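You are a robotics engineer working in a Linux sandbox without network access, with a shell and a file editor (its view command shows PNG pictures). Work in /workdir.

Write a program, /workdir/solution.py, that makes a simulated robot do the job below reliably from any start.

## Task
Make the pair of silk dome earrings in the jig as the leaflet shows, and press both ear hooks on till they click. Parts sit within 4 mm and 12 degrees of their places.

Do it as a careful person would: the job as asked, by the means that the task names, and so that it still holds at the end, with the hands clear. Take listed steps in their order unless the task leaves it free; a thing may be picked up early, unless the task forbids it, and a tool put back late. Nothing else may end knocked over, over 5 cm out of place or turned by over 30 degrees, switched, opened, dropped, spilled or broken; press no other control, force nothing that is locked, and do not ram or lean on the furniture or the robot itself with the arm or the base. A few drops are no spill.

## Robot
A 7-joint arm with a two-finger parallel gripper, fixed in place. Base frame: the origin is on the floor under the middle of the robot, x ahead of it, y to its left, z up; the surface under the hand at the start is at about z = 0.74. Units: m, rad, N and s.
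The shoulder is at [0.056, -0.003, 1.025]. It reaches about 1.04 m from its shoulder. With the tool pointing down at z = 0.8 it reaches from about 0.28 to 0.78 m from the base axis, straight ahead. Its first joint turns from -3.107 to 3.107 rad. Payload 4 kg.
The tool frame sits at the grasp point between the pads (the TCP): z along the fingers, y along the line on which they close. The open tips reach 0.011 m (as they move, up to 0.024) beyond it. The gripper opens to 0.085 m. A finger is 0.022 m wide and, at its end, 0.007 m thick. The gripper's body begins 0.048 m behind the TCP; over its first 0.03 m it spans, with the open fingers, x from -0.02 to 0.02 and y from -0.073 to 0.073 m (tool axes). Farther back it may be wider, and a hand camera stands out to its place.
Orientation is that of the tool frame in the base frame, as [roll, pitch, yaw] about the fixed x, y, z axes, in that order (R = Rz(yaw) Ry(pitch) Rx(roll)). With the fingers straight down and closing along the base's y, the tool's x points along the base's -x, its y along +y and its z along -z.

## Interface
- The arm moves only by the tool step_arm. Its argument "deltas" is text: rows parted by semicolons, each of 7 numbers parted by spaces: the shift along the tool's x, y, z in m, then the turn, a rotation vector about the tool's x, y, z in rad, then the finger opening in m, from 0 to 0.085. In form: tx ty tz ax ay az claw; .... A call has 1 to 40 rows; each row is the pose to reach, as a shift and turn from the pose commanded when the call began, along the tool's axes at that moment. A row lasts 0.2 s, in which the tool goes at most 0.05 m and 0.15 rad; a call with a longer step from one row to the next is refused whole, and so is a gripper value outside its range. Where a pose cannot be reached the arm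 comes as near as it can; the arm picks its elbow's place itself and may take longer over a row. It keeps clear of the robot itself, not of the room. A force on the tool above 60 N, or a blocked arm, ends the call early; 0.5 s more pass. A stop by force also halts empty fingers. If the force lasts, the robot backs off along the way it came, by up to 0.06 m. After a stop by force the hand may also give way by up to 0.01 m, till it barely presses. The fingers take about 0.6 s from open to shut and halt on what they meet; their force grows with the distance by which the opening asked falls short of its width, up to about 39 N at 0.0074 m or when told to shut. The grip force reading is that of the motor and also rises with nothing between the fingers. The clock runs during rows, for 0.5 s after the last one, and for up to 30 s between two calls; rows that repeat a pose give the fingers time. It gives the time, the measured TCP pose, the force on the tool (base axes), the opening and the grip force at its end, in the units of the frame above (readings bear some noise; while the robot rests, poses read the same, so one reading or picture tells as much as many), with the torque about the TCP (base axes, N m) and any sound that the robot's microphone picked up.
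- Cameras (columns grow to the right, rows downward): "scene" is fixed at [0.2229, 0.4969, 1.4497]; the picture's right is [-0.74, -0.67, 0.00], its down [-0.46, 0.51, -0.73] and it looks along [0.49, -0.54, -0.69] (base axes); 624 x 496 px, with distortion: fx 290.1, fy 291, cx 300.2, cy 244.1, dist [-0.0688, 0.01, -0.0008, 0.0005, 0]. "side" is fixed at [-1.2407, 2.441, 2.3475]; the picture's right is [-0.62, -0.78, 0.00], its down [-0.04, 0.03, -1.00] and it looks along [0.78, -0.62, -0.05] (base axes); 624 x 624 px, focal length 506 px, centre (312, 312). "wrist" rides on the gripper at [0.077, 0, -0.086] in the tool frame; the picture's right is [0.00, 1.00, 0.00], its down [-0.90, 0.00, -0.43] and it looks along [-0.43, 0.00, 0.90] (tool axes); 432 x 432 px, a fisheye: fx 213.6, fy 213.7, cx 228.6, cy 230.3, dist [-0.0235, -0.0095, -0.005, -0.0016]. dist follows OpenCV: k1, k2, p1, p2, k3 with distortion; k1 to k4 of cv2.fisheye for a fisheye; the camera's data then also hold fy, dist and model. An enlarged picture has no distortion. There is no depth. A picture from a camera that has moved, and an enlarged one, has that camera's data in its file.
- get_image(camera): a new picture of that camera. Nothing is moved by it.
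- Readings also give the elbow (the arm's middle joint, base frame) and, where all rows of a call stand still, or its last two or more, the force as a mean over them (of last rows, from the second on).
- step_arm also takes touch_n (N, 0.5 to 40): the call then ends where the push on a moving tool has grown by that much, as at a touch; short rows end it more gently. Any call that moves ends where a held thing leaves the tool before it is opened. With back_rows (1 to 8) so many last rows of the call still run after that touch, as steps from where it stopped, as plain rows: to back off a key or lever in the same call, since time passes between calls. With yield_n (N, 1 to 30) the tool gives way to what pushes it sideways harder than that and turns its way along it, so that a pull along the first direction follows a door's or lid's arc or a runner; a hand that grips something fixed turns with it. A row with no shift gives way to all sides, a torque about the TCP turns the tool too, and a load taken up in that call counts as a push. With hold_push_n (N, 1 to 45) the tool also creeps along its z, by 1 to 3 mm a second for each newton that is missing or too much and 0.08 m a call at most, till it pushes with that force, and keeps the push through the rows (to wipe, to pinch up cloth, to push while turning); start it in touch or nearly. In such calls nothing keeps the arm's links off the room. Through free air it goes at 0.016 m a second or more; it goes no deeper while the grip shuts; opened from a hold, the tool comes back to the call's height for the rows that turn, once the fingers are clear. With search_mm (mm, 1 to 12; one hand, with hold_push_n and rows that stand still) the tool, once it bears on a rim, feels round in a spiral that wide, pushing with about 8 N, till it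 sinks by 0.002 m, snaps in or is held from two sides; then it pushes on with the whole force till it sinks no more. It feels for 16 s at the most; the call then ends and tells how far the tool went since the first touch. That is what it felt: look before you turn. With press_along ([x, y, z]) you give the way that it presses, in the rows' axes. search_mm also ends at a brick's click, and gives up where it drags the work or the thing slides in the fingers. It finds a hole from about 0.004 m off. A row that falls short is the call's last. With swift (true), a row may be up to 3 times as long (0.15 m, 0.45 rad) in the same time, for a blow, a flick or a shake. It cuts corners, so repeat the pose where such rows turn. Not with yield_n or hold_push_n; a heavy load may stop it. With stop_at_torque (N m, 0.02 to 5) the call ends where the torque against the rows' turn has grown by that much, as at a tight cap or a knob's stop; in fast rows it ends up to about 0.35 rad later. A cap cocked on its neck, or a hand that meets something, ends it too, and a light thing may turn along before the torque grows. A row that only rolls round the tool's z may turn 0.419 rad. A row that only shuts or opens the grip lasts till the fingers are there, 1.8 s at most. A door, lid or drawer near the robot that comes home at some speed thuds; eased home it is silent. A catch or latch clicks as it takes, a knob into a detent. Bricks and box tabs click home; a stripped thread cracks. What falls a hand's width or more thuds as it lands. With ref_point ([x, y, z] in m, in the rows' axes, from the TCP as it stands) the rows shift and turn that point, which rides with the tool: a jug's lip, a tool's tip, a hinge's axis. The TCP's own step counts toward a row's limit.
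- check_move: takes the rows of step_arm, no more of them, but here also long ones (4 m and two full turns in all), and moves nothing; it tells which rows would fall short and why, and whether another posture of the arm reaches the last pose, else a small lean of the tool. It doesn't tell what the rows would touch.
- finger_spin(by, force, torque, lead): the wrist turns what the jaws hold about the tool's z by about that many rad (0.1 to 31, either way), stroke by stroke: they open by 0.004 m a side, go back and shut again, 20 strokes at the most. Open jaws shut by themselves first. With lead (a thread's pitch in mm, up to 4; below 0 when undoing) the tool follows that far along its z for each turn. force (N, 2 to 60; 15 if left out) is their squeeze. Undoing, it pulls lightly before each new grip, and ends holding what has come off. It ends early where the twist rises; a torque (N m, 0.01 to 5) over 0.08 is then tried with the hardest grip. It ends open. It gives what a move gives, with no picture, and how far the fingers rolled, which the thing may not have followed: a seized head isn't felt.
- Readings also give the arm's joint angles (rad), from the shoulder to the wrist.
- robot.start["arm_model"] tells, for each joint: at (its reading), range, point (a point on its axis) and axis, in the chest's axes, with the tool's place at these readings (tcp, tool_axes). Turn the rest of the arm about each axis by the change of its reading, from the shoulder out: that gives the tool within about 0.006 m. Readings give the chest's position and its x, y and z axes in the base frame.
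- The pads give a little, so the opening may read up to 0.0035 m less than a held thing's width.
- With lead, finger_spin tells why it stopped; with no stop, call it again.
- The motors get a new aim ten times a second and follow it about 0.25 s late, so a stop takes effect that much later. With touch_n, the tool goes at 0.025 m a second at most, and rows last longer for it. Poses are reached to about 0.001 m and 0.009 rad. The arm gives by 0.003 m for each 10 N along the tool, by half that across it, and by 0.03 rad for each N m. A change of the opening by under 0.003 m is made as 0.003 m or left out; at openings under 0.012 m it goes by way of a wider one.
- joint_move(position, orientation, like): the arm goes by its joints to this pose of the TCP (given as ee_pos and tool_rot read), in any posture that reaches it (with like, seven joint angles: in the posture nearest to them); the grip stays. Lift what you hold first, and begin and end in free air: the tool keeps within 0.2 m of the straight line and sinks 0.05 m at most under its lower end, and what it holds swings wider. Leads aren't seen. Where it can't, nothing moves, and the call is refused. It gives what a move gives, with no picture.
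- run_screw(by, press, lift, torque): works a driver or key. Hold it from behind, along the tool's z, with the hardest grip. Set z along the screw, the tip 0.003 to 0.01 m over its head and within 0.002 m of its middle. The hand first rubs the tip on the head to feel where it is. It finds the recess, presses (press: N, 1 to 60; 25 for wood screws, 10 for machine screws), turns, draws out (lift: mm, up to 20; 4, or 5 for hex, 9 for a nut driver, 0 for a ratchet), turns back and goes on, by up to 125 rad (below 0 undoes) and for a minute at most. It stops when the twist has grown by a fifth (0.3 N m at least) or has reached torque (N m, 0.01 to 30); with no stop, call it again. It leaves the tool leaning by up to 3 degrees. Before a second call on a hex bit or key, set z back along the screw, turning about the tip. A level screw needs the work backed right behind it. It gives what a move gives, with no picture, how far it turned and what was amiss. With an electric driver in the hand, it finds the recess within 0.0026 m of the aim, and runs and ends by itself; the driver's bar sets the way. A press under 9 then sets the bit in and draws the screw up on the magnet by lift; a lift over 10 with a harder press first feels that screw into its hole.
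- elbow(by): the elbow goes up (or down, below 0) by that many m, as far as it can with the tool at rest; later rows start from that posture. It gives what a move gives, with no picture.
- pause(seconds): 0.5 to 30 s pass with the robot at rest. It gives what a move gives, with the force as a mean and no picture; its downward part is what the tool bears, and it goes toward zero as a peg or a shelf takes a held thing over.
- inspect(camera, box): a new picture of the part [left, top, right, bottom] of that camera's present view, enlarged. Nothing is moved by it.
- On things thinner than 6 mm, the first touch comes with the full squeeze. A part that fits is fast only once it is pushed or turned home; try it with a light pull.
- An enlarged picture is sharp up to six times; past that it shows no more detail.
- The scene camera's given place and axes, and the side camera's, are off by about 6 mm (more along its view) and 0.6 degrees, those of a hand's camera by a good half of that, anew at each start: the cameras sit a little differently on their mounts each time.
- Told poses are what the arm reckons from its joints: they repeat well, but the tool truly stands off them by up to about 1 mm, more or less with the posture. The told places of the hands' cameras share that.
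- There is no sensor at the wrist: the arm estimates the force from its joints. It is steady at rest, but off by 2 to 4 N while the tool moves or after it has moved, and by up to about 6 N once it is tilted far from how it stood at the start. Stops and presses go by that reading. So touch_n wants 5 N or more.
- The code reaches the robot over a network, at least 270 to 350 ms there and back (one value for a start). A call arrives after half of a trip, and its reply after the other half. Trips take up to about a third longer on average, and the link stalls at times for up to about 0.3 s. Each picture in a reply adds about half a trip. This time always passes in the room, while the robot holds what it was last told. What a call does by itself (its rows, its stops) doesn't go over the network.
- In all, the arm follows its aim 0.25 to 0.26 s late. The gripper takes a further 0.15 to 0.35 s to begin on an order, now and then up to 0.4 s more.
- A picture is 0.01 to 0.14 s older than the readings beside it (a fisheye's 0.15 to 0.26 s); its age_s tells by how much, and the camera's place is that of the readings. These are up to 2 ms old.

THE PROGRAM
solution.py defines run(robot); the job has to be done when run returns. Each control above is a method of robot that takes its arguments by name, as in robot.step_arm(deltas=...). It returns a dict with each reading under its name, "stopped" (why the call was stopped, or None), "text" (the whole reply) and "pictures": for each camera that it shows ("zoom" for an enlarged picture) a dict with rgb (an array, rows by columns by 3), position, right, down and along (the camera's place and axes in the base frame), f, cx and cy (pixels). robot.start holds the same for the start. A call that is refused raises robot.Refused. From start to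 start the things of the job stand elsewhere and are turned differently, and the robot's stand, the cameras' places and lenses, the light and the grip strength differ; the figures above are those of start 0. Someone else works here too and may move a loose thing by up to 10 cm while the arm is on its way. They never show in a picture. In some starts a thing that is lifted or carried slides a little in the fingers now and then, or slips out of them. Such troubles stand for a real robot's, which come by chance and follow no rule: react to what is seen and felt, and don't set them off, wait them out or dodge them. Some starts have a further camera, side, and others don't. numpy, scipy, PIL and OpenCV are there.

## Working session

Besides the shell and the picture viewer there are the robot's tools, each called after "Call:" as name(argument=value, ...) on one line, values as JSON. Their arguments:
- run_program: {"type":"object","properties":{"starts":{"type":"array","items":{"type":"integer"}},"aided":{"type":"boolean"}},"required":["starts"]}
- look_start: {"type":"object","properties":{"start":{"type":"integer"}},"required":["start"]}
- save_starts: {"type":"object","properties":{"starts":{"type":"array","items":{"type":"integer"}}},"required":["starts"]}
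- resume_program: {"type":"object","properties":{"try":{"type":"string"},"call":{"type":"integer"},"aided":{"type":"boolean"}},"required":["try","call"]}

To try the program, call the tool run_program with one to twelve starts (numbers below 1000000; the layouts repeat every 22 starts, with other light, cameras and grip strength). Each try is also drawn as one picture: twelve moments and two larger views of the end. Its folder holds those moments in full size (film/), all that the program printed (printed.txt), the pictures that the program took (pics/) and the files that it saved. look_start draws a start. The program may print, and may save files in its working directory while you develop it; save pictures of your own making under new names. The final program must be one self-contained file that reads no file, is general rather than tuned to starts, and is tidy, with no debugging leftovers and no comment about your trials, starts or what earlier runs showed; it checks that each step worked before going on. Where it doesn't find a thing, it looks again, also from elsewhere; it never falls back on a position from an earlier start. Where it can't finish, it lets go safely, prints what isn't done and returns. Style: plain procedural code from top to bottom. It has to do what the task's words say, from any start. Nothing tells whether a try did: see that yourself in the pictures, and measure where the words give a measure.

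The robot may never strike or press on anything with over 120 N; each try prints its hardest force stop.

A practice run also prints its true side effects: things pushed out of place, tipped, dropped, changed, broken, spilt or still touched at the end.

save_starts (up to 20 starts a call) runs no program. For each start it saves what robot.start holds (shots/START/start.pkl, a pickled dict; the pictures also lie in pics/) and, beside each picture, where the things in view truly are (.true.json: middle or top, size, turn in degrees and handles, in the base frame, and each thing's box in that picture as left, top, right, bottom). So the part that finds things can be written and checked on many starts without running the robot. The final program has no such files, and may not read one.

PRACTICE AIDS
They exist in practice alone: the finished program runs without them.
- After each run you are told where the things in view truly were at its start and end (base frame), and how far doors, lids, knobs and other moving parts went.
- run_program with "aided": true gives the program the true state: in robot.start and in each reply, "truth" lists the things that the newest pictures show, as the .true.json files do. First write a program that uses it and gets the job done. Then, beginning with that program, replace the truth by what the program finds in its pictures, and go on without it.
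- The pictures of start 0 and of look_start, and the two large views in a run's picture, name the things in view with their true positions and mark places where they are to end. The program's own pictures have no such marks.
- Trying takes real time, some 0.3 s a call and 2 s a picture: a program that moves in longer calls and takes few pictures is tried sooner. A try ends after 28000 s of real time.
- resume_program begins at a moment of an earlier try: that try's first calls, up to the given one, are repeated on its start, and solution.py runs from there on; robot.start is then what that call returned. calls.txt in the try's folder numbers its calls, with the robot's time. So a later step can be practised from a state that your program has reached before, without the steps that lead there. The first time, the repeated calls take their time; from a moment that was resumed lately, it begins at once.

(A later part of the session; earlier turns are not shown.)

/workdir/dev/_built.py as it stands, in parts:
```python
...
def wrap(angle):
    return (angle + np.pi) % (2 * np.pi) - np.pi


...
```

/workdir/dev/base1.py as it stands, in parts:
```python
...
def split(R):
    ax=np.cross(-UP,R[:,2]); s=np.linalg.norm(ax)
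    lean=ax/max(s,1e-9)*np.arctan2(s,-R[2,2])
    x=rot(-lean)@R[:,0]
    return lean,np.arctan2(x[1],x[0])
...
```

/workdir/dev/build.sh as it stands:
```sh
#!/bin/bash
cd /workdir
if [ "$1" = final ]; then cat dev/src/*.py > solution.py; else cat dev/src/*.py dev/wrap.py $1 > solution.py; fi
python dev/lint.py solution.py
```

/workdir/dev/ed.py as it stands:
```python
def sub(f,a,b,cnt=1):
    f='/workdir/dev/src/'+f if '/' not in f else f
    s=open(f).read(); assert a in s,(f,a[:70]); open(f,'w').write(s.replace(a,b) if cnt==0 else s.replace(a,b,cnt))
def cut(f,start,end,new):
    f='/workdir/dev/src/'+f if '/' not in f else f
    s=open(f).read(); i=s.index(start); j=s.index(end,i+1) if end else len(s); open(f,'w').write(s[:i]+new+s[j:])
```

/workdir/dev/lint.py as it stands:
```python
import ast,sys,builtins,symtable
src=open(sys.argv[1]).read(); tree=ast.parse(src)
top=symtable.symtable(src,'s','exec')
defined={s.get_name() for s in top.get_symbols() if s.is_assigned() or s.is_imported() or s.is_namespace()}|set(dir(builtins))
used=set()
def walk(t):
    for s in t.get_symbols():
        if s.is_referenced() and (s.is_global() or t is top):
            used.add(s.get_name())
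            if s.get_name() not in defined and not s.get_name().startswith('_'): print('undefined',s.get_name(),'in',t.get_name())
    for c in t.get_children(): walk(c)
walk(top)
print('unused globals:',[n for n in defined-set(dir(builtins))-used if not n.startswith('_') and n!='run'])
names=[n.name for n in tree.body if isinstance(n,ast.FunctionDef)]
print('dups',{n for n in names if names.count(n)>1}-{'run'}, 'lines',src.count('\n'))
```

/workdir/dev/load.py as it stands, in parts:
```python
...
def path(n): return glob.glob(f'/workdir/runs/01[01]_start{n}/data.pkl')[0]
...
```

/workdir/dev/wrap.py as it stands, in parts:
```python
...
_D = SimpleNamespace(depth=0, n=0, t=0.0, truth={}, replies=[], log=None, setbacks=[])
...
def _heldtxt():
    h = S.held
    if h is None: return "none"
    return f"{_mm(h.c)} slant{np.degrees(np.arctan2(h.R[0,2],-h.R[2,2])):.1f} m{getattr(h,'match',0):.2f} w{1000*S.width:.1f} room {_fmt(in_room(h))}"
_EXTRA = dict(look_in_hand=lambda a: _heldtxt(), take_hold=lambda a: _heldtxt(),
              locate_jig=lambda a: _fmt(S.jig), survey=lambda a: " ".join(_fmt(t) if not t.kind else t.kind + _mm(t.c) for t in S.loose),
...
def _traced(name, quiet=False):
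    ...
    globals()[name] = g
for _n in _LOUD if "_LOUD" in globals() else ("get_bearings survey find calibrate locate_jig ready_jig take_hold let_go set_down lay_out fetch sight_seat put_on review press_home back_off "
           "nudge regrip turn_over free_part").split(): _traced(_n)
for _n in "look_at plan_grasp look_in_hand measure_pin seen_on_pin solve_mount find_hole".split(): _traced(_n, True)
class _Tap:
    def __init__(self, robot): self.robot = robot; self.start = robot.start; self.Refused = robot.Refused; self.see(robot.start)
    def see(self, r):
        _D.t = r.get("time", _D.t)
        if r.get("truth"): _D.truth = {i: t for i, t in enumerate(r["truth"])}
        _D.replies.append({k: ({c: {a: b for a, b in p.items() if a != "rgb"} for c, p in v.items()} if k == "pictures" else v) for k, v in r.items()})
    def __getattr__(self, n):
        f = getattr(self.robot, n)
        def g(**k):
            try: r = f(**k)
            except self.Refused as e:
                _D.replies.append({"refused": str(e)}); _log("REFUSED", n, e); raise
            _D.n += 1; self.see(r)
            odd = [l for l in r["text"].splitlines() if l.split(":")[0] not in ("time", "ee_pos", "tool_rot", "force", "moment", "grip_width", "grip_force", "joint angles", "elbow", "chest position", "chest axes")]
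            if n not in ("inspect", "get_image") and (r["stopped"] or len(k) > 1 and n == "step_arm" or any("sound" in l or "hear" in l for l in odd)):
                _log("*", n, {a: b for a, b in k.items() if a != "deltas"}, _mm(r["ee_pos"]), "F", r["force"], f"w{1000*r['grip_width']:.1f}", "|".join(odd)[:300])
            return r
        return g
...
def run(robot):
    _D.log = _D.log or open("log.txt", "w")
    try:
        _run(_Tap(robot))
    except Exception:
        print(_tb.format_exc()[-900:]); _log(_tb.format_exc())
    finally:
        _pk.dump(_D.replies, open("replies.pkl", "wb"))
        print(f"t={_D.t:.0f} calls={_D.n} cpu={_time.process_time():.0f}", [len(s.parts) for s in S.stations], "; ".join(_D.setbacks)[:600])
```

```bash
cd /workdir; cat dev/src/70_handle.py
```

```text
# ---------------------------------------------------------------- choosing a grasp

def near_solids(point, but=None):
    """The ground, followed by the other obstacles that the hand could touch while it works at a point."""
    solids = obstacles(but)
    height = solids[:, 2] + np.linalg.norm(solids[:, 3:6], axis=1) + solids[:, 15] - point[2]
    near = distances(point[None], solids)[:, 0] < np.where(height > 0.02, 0.35, 0.11)
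    near[:len(ground())] = True
    return solids[near]


def open_width(kind):
    return KINDS[kind].grip.width + FINGER_GAP * (2 if kind == "jig" else 1)


def finger_sweep(shut, wide):
    return np.vstack([hand_spheres(shut), hand_spheres(wide)])


def grasp_orientations(part, slants):
    """(cost, part, slant, tool orientation) for closing across a part's axis, with the hand at a slant to it."""
    options = []
    for own in [part] + [reversed_part(part)] * (part.kind in REVERSIBLE):
        base, spins = with_axis(own.R[:, 2]), [(spin, 0) for spin in np.radians(np.arange(0, 360, 15))]
        if part.kind == "jig":
            base, spins = own.R, [(0, 0), (np.pi, 0)]
        elif part.kind == "hook" and own.R[2, 2] > 0.9:
            base, spins = own.R, [(HOOK_FLAT * (2 * k + 1 + off), abs(off)) for k in range(8) for off in (0, 0.6, -0.6)]
        for spin, unease in spins:
            for slant in np.radians(slants):
                R = base @ hand(spin, slant)
                lean, roll = angle_between(R[:, 2], -UP), abs(R[2, 1])
                if lean < 0.82:
                    cost = unease + lean + 2 * roll + 0.8 * (slant < 0) + 0.12 * effort(part.c, R)
                    options.append((cost, own, slant, R))
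    return sorted(options, key=lambda option: option[0])


def reach_in(part, slant, R, offset, least_depth, spheres, solids):
    """The deepest free grasp with the part `offset` from the middle of the pads, or None."""
    hold, tip = KINDS[part.kind].grip, tip_reach(KINDS[part.kind].grip.width)
    depth = hold.depth * (np.cos(slant) if part.kind == "hook" and abs(slant) < 1.15 else 1)
    for _ in range(4):
        p = placed(hold.height * UP, part) - R @ [offset, 0, tip - depth]
        room = clearance(p, R, spheres, solids)
        if room > MM:
            break
        depth -= (1.1 * MM - room) / -R[2, 2]
        if depth < least_depth:
            return None
    else:
        return None
    held = in_tool(part, p, R)
    load = placed_spheres(held)
    if part.kind == "hook" and any(abs(x) < 0.0125 and abs(y) > 0.0058 and z < tip + MM
                                   for x, y, z in placed(HOOK_WIRE, held)):
        return None
    back = max(0.022, 0.008 + np.max(tip - load[:, 2] + load[:, 3]))
    way = [p - d * R[:, 2] for d in np.arange(0.003, back, 0.004)] + [p + 0.015 * UP, p + 0.03 * UP]
    if not all(reachable(q, R, 0.5) for q in (p, way[-3], way[-1])):
        return None
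    if min(clearance(q, R, spheres, solids) for q in way) < 0.8 * MM:
        return None
    others = solids[len(ground()):]
    beside = clearance(p, R, spheres, others) if len(others) else 1
    shallow = 250 * max(min(hold.depth, 0.0045) - depth, 0) + 500 * max(0.0018 - depth, 0)
    off_centre = 40 * abs(offset) + 400 * max(abs(offset) - 0.0075, 0)
    cost = shallow + off_centre + 120 * max(0.005 - beside, 0) + 0.5 * (not reachable(p, R))
    return SimpleNamespace(part=part, p=p, R=R, held=held, back=back, cost=cost)


def plan_grasp(part, slants, further_cost=lambda grasp: 0, least_depth=1.8 * MM):
    """The best grasp of a part, or None. `further_cost` rates a grasp for what follows; None rules it out."""
    spheres = finger_sweep(KINDS[part.kind].grip.width, open_width(part.kind))
    solids, best = near_solids(middle_of(part), part), None
    for cost, own, slant, R in grasp_orientations(part, slants):
        if best is not None and cost > best.cost:
            break
        if not reachable(middle_of(part) - 0.02 * R[:, 2], R, 1):
            continue
        grasps = [reach_in(own, slant, R, offset * MM, least_depth, spheres, solids)
                  for offset in (0, 4, -4, 6, -6, 7.5, -7.5, 9, -9)]
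        grasp = min(filter(None, grasps), key=lambda grasp: grasp.cost, default=None)
        if grasp is not None and (best is None or cost + grasp.cost < best.cost):
            more = further_cost(grasp)
            if more is not None and (best is None or cost + grasp.cost + more < best.cost):
                grasp.cost += cost + more
                best = grasp
    return best


# ---------------------------------------------------------------- taking, holding and setting down

def held_view():
    """An enlarged picture of the held part, placed in the tool frame."""
    height = KINDS[S.held.kind].height
    view = close_view(placed(height / 2 * UP, in_room(S.held)), 0.016 + height / 2)
    view.p, view.R = np.zeros(3), np.eye(3)
    return view


def held_shape():
    """The shape of the held part; a soft one is squeezed to the width of the grip."""
    shape, across = SimpleNamespace(**vars(KINDS[S.held.kind])), S.held.R[1]
    squash = min(S.width / shape.grip.width, 1) - 1 if S.held.kind in ("dome", "bead") else 0

    def squeezed(points):
        return points + squash * np.outer(points @ across, across)

    shape.outlines = [(colour, [squeezed(piece) for piece in pieces]) for colour, pieces in shape.outlines]
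    shape.wire = None if shape.wire is None else squeezed(shape.wire)
    return shape


def lose_hold():
    kind, S.held = S.held.kind, None
    raise Setback(f"the {kind} slipped out")


def measure_grip():
    """Measures where along the pads a part has been gripped, and how a hook has rolled; returns the picture."""
    view, shape, held = held_view(), held_shape(), S.held
    ways, rolls = [[0.004, 0, 0, 0, 0, 0], [0, 0.002, 0, 0, 0, 0], [0, 0, 0, 0, 0.01, 0]], [0]
    if held.kind == "hook":
        ways, rolls = ways + [np.r_[0, 0, 0, 0.5 * held.R[:, 2]]], [0, 0.4, -0.4]
    tries = [fit([view], pose(held.kind, held.c, held.R @ about_z(roll)), shape, 2 * MM, ways) for roll in rolls]
    S.held = max(tries, key=lambda part: part.match)
    if S.held.match < 0.25 or filled([view], S.held) < 0.35:
        kind, S.held = held.kind, None
        set_fingers(open_width(kind))
        raise Setback(f"the {kind} is not seen in the fingers")
    return view


def look_in_hand(view=None):
    """Checks that the held part is still there and notes if it has slid; returns how far."""
    view, shape, before = view or held_view(), held_shape(), S.held
    # One picture cannot tell depth, so the part is taken to have slid the way its weight pulls it.
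    visible = unit(np.cross([0, 1, 0], middle_of(before) - camera_pose(view)[0]))
    down = S.R[2] * [1, 0, 1]
    along = unit(visible + 8 * down * (down @ visible))
    ways = np.array([np.r_[0.01 * along, 0, 0, 0], [0, 0.002, 0, 0, 0, 0],
                     [0, 0, 0, 0, 0.02 if before.kind in REVERSIBLE else 0.3, 0]])
    held = fit([view], before, shape, 1.5 * MM, 0.1 * ways)
    slid = max((fit([view], before, shape, reach, ways) for reach in (2.5 * MM, 7 * MM)), key=lambda part: part.match)
    if slid.match > held.match + 0.06:
        held = slid
    if filled([view], held) < 0.35 and (before.kind == "dome" or S.width < S.held_width - 0.002):
        lose_hold()
    if held.match < 0.25:
        raise Setback(f"the {before.kind} sits badly in the fingers")
    S.held = held
    return np.linalg.norm(held.c - before.c)


def check_hold(reply):
    """Raises a setback if what was held is gone. Returns whether the move was cut short by a mere slide."""
    alarm = "left the" in str(reply["stopped"])
    if S.held is None or not alarm and S.width > S.held_width - 0.003:
        return False
    set_fingers(S.opening)
    if S.width < KINDS[S.held.kind].grip.width - 0.0045 and S.held.kind != "dome":
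        lose_hold()
    if S.held.kind != "jig":
        look_in_hand()
    S.held_width = S.width
    return alarm


def reach_down(p, R, kind):
    """Lowers the open fingers round a part, gently and in two stages, so that the second corrects the first."""
    for goal in (p - 0.007 * R[:, 2], p):
        if glide(goal, R, step=3 * MM, rest=1, touch_n=7)["stopped"]:
            short = (p - S.p) @ R[:, 2]
            tips = [S.p + S.R @ [0, side * (S.width / 2 + 0.0035), tip_reach(S.width) + 0.005] for side in (1, -1)]
            glide(S.p - MM * R[:, 2], rest=1)
            if short > 1.5 * MM:
                S.bumps += [solid(tip, [0.004, 0.002, 0.004], S.R) for tip in tips]
                raise Setback(f"the fingers met something beside the {kind}")


def take_hold(grasp):
    """Closes the fingers on a part, after a last look at it from just above."""
    part, R, shape = grasp.part, grasp.R, KINDS[grasp.part.kind]
    set_fingers(open_width(part.kind))
    travel(grasp.p - grasp.back * R[:, 2], R, rest=3)
    view = close_view(middle_of(part), 0.09 if part.kind == "jig" else 0.03)
    seen = fit([view], part, ways=np.c_[0.005 * R.T[:2], np.zeros((2, 3))])
    if seen.match < 0.3 or np.linalg.norm(seen.c - part.c) > 0.004:
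        raise Setback(f"the {part.kind} is no longer where it was")
    p = grasp.p + seen.c - part.c
    glide(p - (grasp.back - 0.003) * R[:, 2], R)
    reach_down(p, R, part.kind)
    set_fingers(shape.grip.squeeze)
    if S.width > shape.grip.width + 0.001:
        set_fingers(shape.grip.squeeze)
    if not -(0.008 if part.kind == "dome" else 0.003) < S.width - shape.grip.width < 0.003:
        set_fingers(open_width(part.kind))
        raise Setback(f"the fingers did not close on the {part.kind}")
    # Closing puts the part midway between the pads and its axis parallel to them.
    held = in_tool(seen, S.p, S.R)
    square = shortest_turn(held.R[:, 2], held.R[:, 2] * [1, 0, 1])
    S.held = moved(held, np.r_[0, -placed(shape.grip.height * UP, held)[1], 0, square], shape.grip.height)
    S.held_width = S.width
    S.loose = [thing for thing in S.loose if not same_thing(part, thing)]
    S.clutter, S.bumps = [], []


def ground_likeness(before, after):
    """How alike the ground beyond the finger tips looks in two pictures of the held part, up to 1."""
    rows = int(project(before, [0.013, 0, tip_reach(S.width)])[0, 1])
    if rows < 40:
        return 0.0
    pixels = np.stack(np.meshgrid(np.arange(20, before.rgb.shape[1] - 20), np.arange(10, rows)), axis=-1)
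    sight = (pixels - np.array([before.lens["cx"], before.lens["cy"]])) / before.lens["f"]
    free = sample(np.float32(silhouette(before, S.held, 3 * MM)), pixels) < 0.5
    grains = []
    for view in (before, after):
        light = colour_map(view, "light")
        grain = np.clip(cv2.GaussianBlur(light, (0, 0), 2) - cv2.GaussianBlur(light, (0, 0), 6), -0.06, 0.06)
        grains.append(free * sample(grain, sight * view.lens["f"] + [view.lens["cx"], view.lens["cy"]]))
    return cv2.matchTemplate(np.float32(grains[1]), np.float32(grains[0][8:-8, 8:-8]), cv2.TM_CCOEFF_NORMED).max()


def pick_up(grasp):
    """Grips a thing and lifts it; a part that is jammed on one of the board's pegs is twisted free."""
    take_hold(grasp)
    if grasp.part.kind == "jig":
        S.jig = None
    else:
        resting = measure_grip()
        check_hold(glide(S.p + 0.006 * UP, step=3 * MM, rest=3))
        lifted = held_view()
        look_in_hand(lifted)
        if over_board(middle_of(grasp.part)) and ground_likeness(resting, lifted) > 0.5:
            work_free(resting)
    check_hold(glide(S.p + 0.025 * UP, step=0.01))


def work_free(resting):
    raise Setback("stuck")


def let_go(rise):
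    """Opens the fingers a little and lifts them clear."""
    width, S.held = KINDS[S.held.kind].grip.width, None
    set_fingers(width + RELEASE_GAP)
    glide(S.p + rise * UP, step=0.015)


def free_spots(half):
    """Places on the table in front of the board with room round them, the most central first."""
    solids = obstacles()[1:]
    spots = [np.r_[(S.board.c + S.board.R @ [-BOARD_HALF[0] - gap, left, 0])[:2], S.table_z]
             for gap in (0.07, 0.1) for left in np.arange(-0.36, 0.37, 0.02)]
    room = balls(np.array([(0, y, 0.01) for y in np.linspace(-half, half, 7)]), 0)
    spots = [spot for spot in spots if spot[0] > 0.37 and clearance(spot, S.board.R, room, solids) > 0.062]
    return sorted(spots, key=lambda spot: abs(spot[1]) - 2 * spot[0])


def touching_down(spot, R):
    """The tool position at which the held thing, with its middle over a spot, comes to rest on the ground."""
    p = spot + 0.1 * UP - R @ middle_of(S.held)
    return p - clearance(p, R, moving_spheres(), ground()[:1]) * UP


def set_down(spot, R):
    """Sets the held thing down on a spot, by touch; returns where it then is."""
    p = touching_down(spot, R)
    travel(p + 0.015 * UP, R)
    check_hold(glide(p - 0.004 * UP, R, step=2 * MM, touch_n=14 if S.held.kind == "jig" else 6))
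    thing = in_room(S.held)
    let_go(0.04)
    return thing


def lay_out(handy=lambda part: True):
    """Sets the held thing down on a free spot of the table, if possible turned so that it lies handily."""
    held, options = S.held, []
    for spot in free_spots(0.055 if held.kind == "jig" else 0.02)[:12:4]:
        for angle in np.radians(np.arange(0, 360, 30)):
            R = about_z(angle) @ S.R
            p = touching_down(spot, R)
            if reachable(p, R, 0.5) and clearance(p + 0.002 * UP, R, moving_spheres(), obstacles()) > 0:
                part = pose(held.kind, p + R @ held.c, R @ held.R)
                sideways = abs(unit(spot[:2]) @ part.R[:2, 2])
                options.append((sideways + 0.1 * effort(p, R) + flat_distance(spot, S.p), spot, R, part))
    if not options:
        raise Setback("there is no free spot")
    options.sort(key=lambda option: option[0])
    _, spot, R, _ = next((option for option in options[:10] if handy(option[3])), options[0])
    thing = set_down(spot, R)
    if thing.kind == "jig":
        S.jig = thing
    else:
        S.loose.append(thing)


def nudge(part):
    """Draws a part that cannot be gripped a little way towards free room, with the shut finger tips on top of it."""
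    middle, spheres, solids = middle_of(part), hand_spheres(0), near_solids(middle_of(part), part)
    own = placed_spheres(part)
    own = own[np.linalg.norm(own[:, :3] - middle, axis=1) < 0.012]
    top = np.r_[middle[:2], np.max(own[:, 2] + own[:, 3])]
    probe = np.array([[0, 0, 0.002 + middle[2] - top[2], 0]])
    ways = [about_z(angle)[:, 0] for angle in np.radians(np.arange(0, 360, 20))]
    for way in sorted(ways, key=lambda way: -sum(clearance(top + d * way, np.eye(3), probe, solids[1:])
                                                 if not over_board(middle) else
                                                 clearance(top + d * way, np.eye(3), probe, solids[2:])
                                                 for d in (0.005, 0.012, 0.02))):
        for R in (hand(heading(way) + side, tilt) for tilt in (0, 0.3) for side in (0, np.pi)):
            p = top + 0.004 * way - tip_reach(0) * R[:, 2]
            ends = (p, p + 0.02 * way)
            if all(reachable(q, R, 0.5) and clearance(q, R, spheres, solids) > 0 for q in ends):
                set_fingers(0)
                travel(p + 0.015 * UP, R)
                glide(p - 0.002 * UP, R, step=2 * MM, touch_n=5)
                glide(S.p + 0.02 * way, R, step=2 * MM, rest=2)
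                glide(S.p + 0.03 * UP, step=0.004)
                return
    raise Setback(f"the {part.kind} cannot be reached")
```

```bash
cd /workdir; cat dev/src/80_build.py; cat dev/lg.sh dev/pic.py dev/ed.py dev/views.py dev/replay.py
```

```text
# ---------------------------------------------------------------- the jig

def jig_stands_well():
    """Whether the jig is level, within easy reach, and borne up under both holes."""
    feet = placed(np.array([(x, y, 0) for x in (-0.052, 0.052) for y in (-0.014, 0.014)]), S.jig)
    borne = over_board(feet).all() or not over_board(feet, -0.018).any()
    return borne and S.jig.R[2, 2] > np.cos(0.04) and 0.36 < np.linalg.norm(S.jig.c[:2]) < 0.67


def ready_jig():
    """Finds the jig; if it leans on the board's edge or hangs over it, sets it flat on the table."""
    locate_jig()
    if jig_stands_well():
        return
    for thing in list(S.loose):
        if thing.kind in (None, "pin") and flat_distance(thing.c, S.jig.c) < 0.1 and any(thing is t for t in S.loose):
            look_at(thing)
    S.clutter = []
    grasp = plan_grasp(S.jig, (0, 15, -15, 25, -25))
    if grasp is None:
        raise Setback("the jig cannot be gripped")
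    left = np.clip(S.jig.c[1], -0.1, 0.1)
    pick_up(grasp)
    spot = min(free_spots(0.055), key=lambda spot: abs(spot[1] - left) - 2 * spot[0], default=None)
    if spot is None:
        raise Setback("there is no room for the jig")
    ends = [S.board.R @ about_z(side) @ S.held.R.T for side in (np.pi / 2, -np.pi / 2)]
    S.jig = set_down(spot, min(ends, key=lambda R: effort(spot, R)))
    locate_jig()
    if not jig_stands_well():
        raise Setback("the jig does not stand level")


# ---------------------------------------------------------------- building an earring

def seat_of(station, kind):
    """The axis on which a part goes on, the point where its foot enters, and the point where that ends up."""
    if kind == "pin":
        mouth = placed(HOLES[station.hole], S.jig)
        return S.jig.R[:, 2], mouth, mouth - HOLE_DEPTH * S.jig.R[:, 2]
    pin = station.parts[0]
    return pin.R[:, 2], placed(KINDS["pin"].height * UP, pin), placed(KINDS[kind].seat * UP, pin)


def plan_placing(held, station, reserve):
    """The best tool orientation for putting a held part on, and how far short of its seat the hand must stop.

    With `reserve`, the plan leaves room for the part to sit a little differently in the fingers.
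    """
    axis, entry, seat = seat_of(station, held.kind)
    width = KINDS[held.kind].grip.width
    spheres, solids, best = finger_sweep(width, width + RELEASE_GAP), near_solids(seat), None
    slack, margin = (0, MM) if reserve else (0.8, -0.5 * MM)
    for spin in np.radians(np.arange(0, 360, 15)):
        R = with_axis(axis) @ about_z(spin) @ held.R.T
        p = seat - R @ held.c
        if not (reachable(p, R, slack) and reachable(p + 0.09 * axis, R, slack)):
            continue
        q = joints_for(p, R)
        cost = 0.1 * effort(p, R) + 0.15 * abs(q[6]) + 0.3 * abs(q[4]) + 0.5 * (not reachable(p, R))
        for short in np.arange(0, np.linalg.norm(entry - seat) - 0.0045, MM):
            if best is not None and cost + 30 * short > best.cost:
                break
            if all(clearance(p + (short + up) * axis, R, spheres, solids) > margin for up in (0, 0.006, 0.015, 0.03)):
                best = SimpleNamespace(R=R, short=short, cost=cost + 30 * short)
                break
    return best


def grasp_for(part, station):
    """A grasp from which a part can be put on, or None."""
    def placing_cost(grasp):
        plan = plan_placing(grasp.held, station, reserve=True)
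        return None if plan is None else plan.cost

    standing = abs(part.R[2, 2]) > 0.9
    return plan_grasp(part, (0, 15, 22, 30, 45, 50, 57, 65, -15, -30), placing_cost, -MM if standing else 1.8 * MM)


def fetch(kind, station):
    """Picks up a part of a kind so that it can be put on; one that lies badly is first laid out afresh."""
    for _ in range(4):
        part = find(kind)
        grasp = grasp_for(part, station)
        if grasp is not None:
            pick_up(grasp)
            return
        slants = range(-165, 181, 15)
        grasp = plan_grasp(part, slants) or plan_grasp(part, slants, least_depth=-1.5 * MM)
        if grasp is None:
            nudge(part)
        else:
            pick_up(grasp)
            lay_out(lambda laid: grasp_for(laid, station))
    raise Setback(f"the {kind} cannot be gripped the right way")


def measure_pin(station, views):
    """Fits the free end of a pin and lets its parts go along; returns whether it was seen."""
    pin, top = station.parts[0], KINDS[station.parts[-1].kind]
    shape = SimpleNamespace(**vars(KINDS["pin"]))
    shape.middle = shape.height
    if len(station.parts) > 1:
        shape.outlines = [("gold", [shaft(max(top.seat + top.height, 0.034) / MM)])]
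    ways = np.diag([0.01, 0.01, 0.004, 0.05, 0.05, 0])[:5]
    seen = max((fit(views, pin, shape, reach, ways) for reach in (2.5 * MM, 8 * MM)), key=lambda part: part.match)
    if seen.match < 0.35:
        return False
    carry_along(station.parts, pin, seen)
    return True


def sight_seat(station, R):
    """Measures the hole or the pin's tip with the hand turned as it will be for putting the part on."""
    axis, entry, _ = seat_of(station, S.held.kind)
    upright = handy_orientations(entry, lean_and_side(S.R)[1])
    views = stereo_views(entry - 0.012 * axis * bool(station.parts), 0.026, 0.15, 0.55, [R] + upright)
    if station.parts:
        return measure_pin(station, views)
    mouth = find_hole(views, entry)
    if mouth is not None:
        update_jig(fit(views, pose("jig", S.jig.c + mouth - entry, S.jig.R), reach=MM, ways=0.1 * ANY_WAY[:3]))
    return mouth is not None


def line_up(point, axis, R):
    """Brings the held part's foot just over a point, with its axis along the given one."""
    for _ in range(3):
        R = turn(shortest_turn(R @ S.held.R[:, 2], axis)) @ R
        travel(point + 0.013 * axis - R @ S.held.c, R, rest=2)
        if look_in_hand() < MM:
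            break
    for height in (0.008, 0.005, 0.003):
        check_hold(glide(S.p + point + height * axis - in_room(S.held).c, step=3 * MM, rest=1))
        if height < 0.008 and np.linalg.norm(np.cross(in_room(S.held).c - point, axis)) < 0.5 * MM:
            break


def put_on(station):
    """Threads the held part on its pin, or stands a pin in its hole, and lets go."""
    kind = S.held.kind
    for offset in MM * np.array([(0, 0), (0, 0), (2, 0), (-2, 0), (0, 1.5), (0, -1.5)]):
        plan = plan_placing(S.held, station, reserve=False)
        if plan is None:
            raise Setback(f"the {kind} is not held so that it can be put on")
        if not sight_seat(station, plan.R):
            raise Setback(f"the place for the {kind} is not to be seen")
        axis, entry, seat = seat_of(station, kind)
        aside = offset[0] * unit(np.cross(axis, plan.R[:, 1])) + offset[1] * plan.R[:, 1]
        line_up(entry + aside, axis, plan.R)
        goal = seat + aside + (plan.short or -0.5 * MM) * axis
        reply = glide(S.p + goal - in_room(S.held).c, step=2 * MM, rest=1, touch_n=12 if kind == "pin" else 7)
        check_hold(reply)
        if (entry - in_room(S.held).c) @ axis > 0.004:
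            let_go(placed(HOLES[station.hole], S.jig)[2] + 0.095 - (S.p + tip_reach(S.width) * S.R[:, 2])[2])
            return
        check_hold(glide(S.p + 0.02 * axis, step=0.006))
    raise Setback(f"the {kind} does not go on")


def add_part(station):
    fetch(ORDER[len(station.parts)], station)
    clicks, station.highest = S.clicks, len(station.parts)
    try:
        put_on(station)
    finally:
        station.doubt, station.clicked = True, S.clicks > clicks


def seen_on_pin(views, station, kind):
    """The pose of a part of a kind that the pictures show on a station's pin (a pin: in the hole), or None."""
    axis, entry, seat = seat_of(station, kind)
    shape = SimpleNamespace(**vars(KINDS[kind]))
    shape.outlines = [(shape.colour, shape.outlines[0][1])]
    ways = np.diag([0.005, 0.005, 0.01, 0.1, 0.1, kind == "hook"])
    spins = np.radians(np.arange(0, 360, 30 if kind == "hook" else 360))
    rises = [0.0015] if kind == "hook" else np.arange(0, np.linalg.norm(entry - seat), 0.005)
    part = max((fit(views, pose(kind, seat + rise * axis, with_axis(axis) @ about_z(spin)), shape, ways=ways)
                for rise in rises for spin in spins), key=lambda part: part.match * filled(views, part))
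    centred = np.linalg.norm(np.cross(part.c - seat, axis)) < 0.004 and part.R[:, 2] @ axis > np.cos(0.25)
    return part if centred and part.match > 0.35 and filled(views, part) > 0.6 else None


def top_part(views, station):
    """The highest part that the pictures show at a station, or None."""
    for kind in ORDER[:min(station.highest, len(station.parts)) + 1][::-1]:
        part = seen_on_pin(views, station, kind)
        if part is not None:
            return part
    return None


def review(station):
    """Looks at a station, from a second side if something is amiss, and brings the list of its parts up to date."""
    for again in (False, True):
        target = placed(HOLES[station.hole], S.jig) + (0.045 if station.highest > 2 else 0.022) * UP
        part = top_part(stereo_views(target, 0.038, 0.16, 0.55, aside=1.5 * again), station)
        level = -1 if part is None else ORDER.index(part.kind)
        if again or level == station.highest:
            break
        if level + 1 < len(station.parts) or part is None:
            locate_jig()
    station.parts = station.parts[:level] + [part] if part else []
    station.doubt = False
    if level < station.highest:
        station.highest = max(level, 0)
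        raise Setback(f"the {ORDER[level + 1]} is not in its place")


def rise_of(station):
    """How far the top part stands above its seat."""
    top = station.parts[-1]
    axis, _, seat = seat_of(station, top.kind)
    return (top.c - seat) @ axis


def wire_error(station):
    """The turn that would make a hook's wire point along the jig, the same way for both earrings."""
    return wrap(heading(S.jig.R[:, 0] * S.wire_way) - heading(station.parts[-1].R[:, 0]))


def push_down(axis, force):
    """Pushes the held part along an axis in short strokes, each put straight again, till it clicks or resists."""
    start, clicks, pushed = S.p, S.clicks, 0.0
    resting = np.array(glide(rest=2)["force"])
    while pushed < 0.04:
        aside = start - S.p - ((start - S.p) @ axis) * axis
        reply = glide(S.p + aside - 0.003 * axis, step=MM, rest=2)
        pushed += 0.003
        if S.clicks > clicks or reply["stopped"] or (reply["force"] - resting) @ axis > force:
            break
    give = pushed - (start - S.p) @ axis
    glide(S.p + (give - MM) * axis, step=2 * MM, rest=1)
    return S.clicks > clicks


def press_home(station):
    """Grips the top part from above and pushes it down; a hook is first turned, and pushed until it clicks."""
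    part = station.parts[-1]
    axis, hook = part.R[:, 2], part.kind == "hook"
    spin = turn(axis * wire_error(station)) if hook else np.eye(3)
    grasp = plan_grasp(part, [0], lambda grasp: 0 if reachable(grasp.p, spin @ grasp.R, 0.5) else None)
    grasp = grasp or plan_grasp(part, [0])
    if grasp is None:
        raise Setback(f"the {part.kind} cannot be gripped to be pressed")
    while not reachable(grasp.p, spin @ grasp.R, 0.5):
        spin = turn(0.8 * turn_vector(spin))
    try:
        take_hold(grasp)
        centre = middle_of(in_room(S.held))
        glide(centre + spin @ (S.p - centre), spin @ S.R, rest=1)
        if not station.clicked:
            station.clicked = push_down(axis, 32 if hook else 5) and hook
    finally:
        station.doubt = True
        if S.held is not None:
            let_go(0.05)


def next_job(station):
    """The stage that a station is at, and what has to be done there; nothing if the earring is finished."""
    count = len(station.parts)
    if station.doubt:
        return 0, review
    if count < len(ORDER):
        return (count - 0.5, press_home) if count and rise_of(station) > 2.5 * MM else (count, add_part)
    if not station.clicked or abs(wire_error(station)) > np.radians(5):
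        return count, press_home
    return np.inf, None


# ---------------------------------------------------------------- the whole job

def back_off():
    """Lifts the hand clear after a setback, and sets down what it still holds."""
    check_hold(glide(within_reach(S.p + 0.05 * UP, S.R), step=0.015))
    if S.held is not None:
        lay_out()
    set_fingers(0.085)


def attempt(step, *arguments):
    """Runs a step; after a setback, takes stock of the table and returns what went wrong."""
    try:
        step(*arguments)
        return None
    except (Setback, S.robot.Refused) as setback:
        reason = str(setback)
    for _ in range(3):
        try:
            if S.board is not None:
                back_off()
                survey()
            break
        except (Setback, S.robot.Refused):
            continue
    return reason


def run(robot):
    vars(S).update(robot=robot, table_z=0.74, cast=np.zeros(2), opening=0.085, held=None, clicks=0, calibrated=False,
                   board=None, leaflet=None, jig=None, loose=[], stands=[], clutter=[], bumps=[])
    S.stations = [SimpleNamespace(hole=hole, parts=[], highest=0, doubt=False, clicked=False, tries={}, reason=None)
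                  for hole in (0, 1)]
    note(robot.start)
    measure_arm(robot.start)
    measure_camera(robot.start)
    for step in (get_bearings, calibrate, ready_jig):
        reasons = []
        while len(reasons) < 5 and (reason := attempt(step)):
            reasons.append(reason)
        if len(reasons) == 5:
            print(f"Not done: neither earring is begun, because {reasons[-1]}.")
            return
    S.wire_way = -1 if S.jig.R[1, 0] > 0 else 1
    while True:
        waiting = [station for station in S.stations
                   if next_job(station)[1] and station.tries.get(len(station.parts), 0) < 12]
        if not waiting:
            break
        station = min(waiting, key=lambda station: next_job(station)[0])
        station.tries[len(station.parts)] = station.tries.get(len(station.parts), 0) + 1
        station.reason = attempt(next_job(station)[1], station) or station.reason
    attempt(view_from_above, 0)
    for station in S.stations:
        if next_job(station)[1]:
            print(f"Not done: earring {station.hole + 1} has {len(station.parts)} of its 5 parts ({station.reason}).")
#!/bin/bash
# usage: lg.sh run from to [pattern]
awk -v a=$2 -v b=$3 '{n=substr($0,2,4)+0; if(n>=a&&n<=b) print}' /workdir/runs/$1/log.txt | sed -E "s/joints allow a turn about the tool's z of: \[[^]]*\]\|?//; s/; the commanded pose.*(got|one)//; s/mean force: \[[^]]*\]\|?//; s/the force on the tool changed by as much as was asked/TOUCH/; s/^\[ *([0-9]+) +[0-9.]+\] +/\1 /; s/^(.*)(look_at|plan_grasp|take_hold)\((.{0,30}).*\) ->/\1\2 ->/" | grep -vE "=> (find|sight_seat) -> [a-zT]|^[0-9]+ (take_hold|sight_seat|let_go|find)\(" | grep -E "${4:-.}" | cut -c1-${W:-190}
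"""pic.py run cols size call... (a-b = all picture calls in the range) -> /tmp/a.png"""
import sys; sys.path.insert(0,'/workdir/dev')
from replay import picmap
from PIL import Image, ImageDraw
cols,size=int(sys.argv[2]),int(sys.argv[3]); run=sys.argv[1]; ims=[]
for a in sys.argv[4:]:
    if '_' in a: run=a; continue
    m=picmap(run); lo,hi=(a.split('-')*2)[:2] if '-' not in a else a.split('-')
    for n in m:
        if int(lo)<=n<=int(hi):
            im=Image.open(m[n]).convert('RGB').resize((size,size),Image.LANCZOS); ImageDraw.Draw(im).text((2,2),f'{run[4:]}:{n}',fill=(255,0,255)); ims.append(im)
W=Image.new('RGB',(cols*size,-(-len(ims)//cols)*size))
for i,im in enumerate(ims): W.paste(im,(i%cols*size,i//cols*size))
W.save('/tmp/a.png')
def sub(f,a,b,cnt=1):
    f='/workdir/dev/src/'+f if '/' not in f else f
    s=open(f).read(); assert a in s,(f,a[:70]); open(f,'w').write(s.replace(a,b) if cnt==0 else s.replace(a,b,cnt))
def cut(f,start,end,new):
    f='/workdir/dev/src/'+f if '/' not in f else f
    s=open(f).read(); i=s.index(start); j=s.index(end,i+1) if end else len(s); open(f,'w').write(s[:i]+new+s[j:])
"""Rebuilds views from a run's saved pictures, for the current sources."""
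import sys, json, re; sys.path.insert(0,'/workdir/dev')
from load import *
from replay import picmap
def setup(run):
    d=f'/workdir/runs/{run}'; n=int(run.split('start')[1])
    j=json.load(open(d+'/pics/000_wrist.json')); j['rgb']=np.array(Image.open(d+'/pics/000_wrist.png').convert('RGB'))
    if os.path.exists(d+'/replies.pkl'): st=pickle.load(open(d+'/replies.pkl','rb'))[0]
    else: st=pickle.load(open(f'/workdir/shots/{n}/start.pkl','rb'))
    st=dict(st); st['pictures']={'wrist':j}; note(st); measure_arm(st); measure_camera(st)
    vars(S).update(table_z=0.74, cast=np.zeros(2), opening=0.085, held=None, board=None, leaflet=None, jig=None, calibrated=True, loose=[], stands=[], clutter=[], bumps=[], stations=[])
    S.map=picmap(run)
    m=re.search(r'calibrate -> None \[([^\]]*)\]',open(d+'/log.txt').read())
    if m: S.mount_error=np.array([float(x) for x in m.group(1).split()])/1000
    v=getview(min(S.map)); find_board(v); find_board(v); find_leaflet([v])
def getview(n):
    n=min(S.map,key=lambda k:abs(k-n)); j=json.load(open(S.map[n][:-3]+'json')); j['rgb']=np.array(Image.open(S.map[n]).convert('RGB')); return as_view(j)
"""Replays a recorded try offline: replay(run, upto, hook) re-executes that run's solution.py (or current src) on recorded replies."""
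import pickle, glob, sys, os, io
import numpy as np
from PIL import Image
np.set_printoptions(precision=3,suppress=True,linewidth=170)
class Stop(BaseException): pass
def picmap(run):
    d=f'/workdir/runs/{run}'
    files=sorted((f for f in glob.glob(d+'/pics/*.png') if not os.path.basename(f).startswith('000')),key=lambda f:int(os.path.basename(f).split('_')[0]))
    calls=[int(l.split()[0]) for l in open(d+'/calls.txt') if l.split()[-1] in ('inspect','get_image')]
    assert len(files)>=len(calls),(len(files),len(calls))
    return dict(zip(calls,files))
class Robot:
    replay=True
    class Refused(Exception): pass
    def __init__(self,run,upto):
        self.dir=f'/workdir/runs/{run}'; self.R=pickle.load(open(self.dir+'/replies.pkl','rb')); self.i=0; self.n=0; self.upto=upto; self.calls=[]
        self.pics=picmap(run); self.start=self.fill(self.R[0])
    def fill(self,r):
        r=dict(r); r['pictures']={c:dict(p,rgb=np.array(Image.open(self.pics.get(self.n) or f'{self.dir}/pics/000_{c}.png').convert('RGB'))) for c,p in r.get('pictures',{}).items()}
        return r
    def __getattr__(self,name):
        def g(**k):
            self.calls.append((name,k))
            if self.n>=self.upto: raise Stop()
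            self.i+=1; r=self.R[self.i]
            if 'refused' in r: raise self.Refused(r['refused'])
            self.n+=1
            return self.fill(r)
        return g
def replies(run): return [r for r in pickle.load(open(f'/workdir/runs/{run}/replies.pkl','rb')) if 'refused' not in r]
def replay(run,upto):
    """returns (globals, robot, frames) stopped just before call upto+1"""
    G={}; src=open(f'/workdir/runs/{run}/solution.py').read()
    exec(compile(src,f'/workdir/runs/{run}/solution.py','exec'),G)
    G['_D'].log=io.StringIO(); rb=Robot(run,upto); frames={}
    try: G['_run'](G['_Tap'](rb))
    except Stop as e:
        tb=e.__traceback__
        while tb: frames[tb.tb_frame.f_code.co_name]=dict(tb.tb_frame.f_locals); tb=tb.tb_next
    return G,rb,frames
```

```bash
cd /workdir; python - <<'E'
import sys; sys.path.insert(0,'dev')
from ed import *
f='/workdir/dev/wrap.py'
cut(f,'for _n in _LOUD','class _Tap','''for _n in ("get_bearings survey find calibrate locate_jig ready_jig take_hold let_go set_down lay_out fetch sight_seat put_on review press_home back_off "
           "nudge work_free").split(): _traced(_n)
for _n in "look_at plan_grasp look_in_hand measure_pin seen_on_pin solve_mount find_hole measure_grip ground_likeness push_down".split(): _traced(_n, True)
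class _Cap(BaseException): pass
_MAXCALLS, _MAXSET = 900, 5
''')
sub(f,'''            try: r = f(**k)
''','''            if _D.n >= _MAXCALLS or len(_D.setbacks) > _MAXSET: raise _Cap()
            try: r = f(**k)
''')
sub(f,'''    except Exception:
        print(_tb''','''    except _Cap:
        print("CAPPED")
    except Exception:
        print(_tb''')
sub(f,"take_hold=lambda a: _heldtxt(),","take_hold=lambda a: _heldtxt(), measure_grip=lambda a: _heldtxt(),")
E
dev/build.sh
```

```text
unused globals: []
dups set() lines 1892
```

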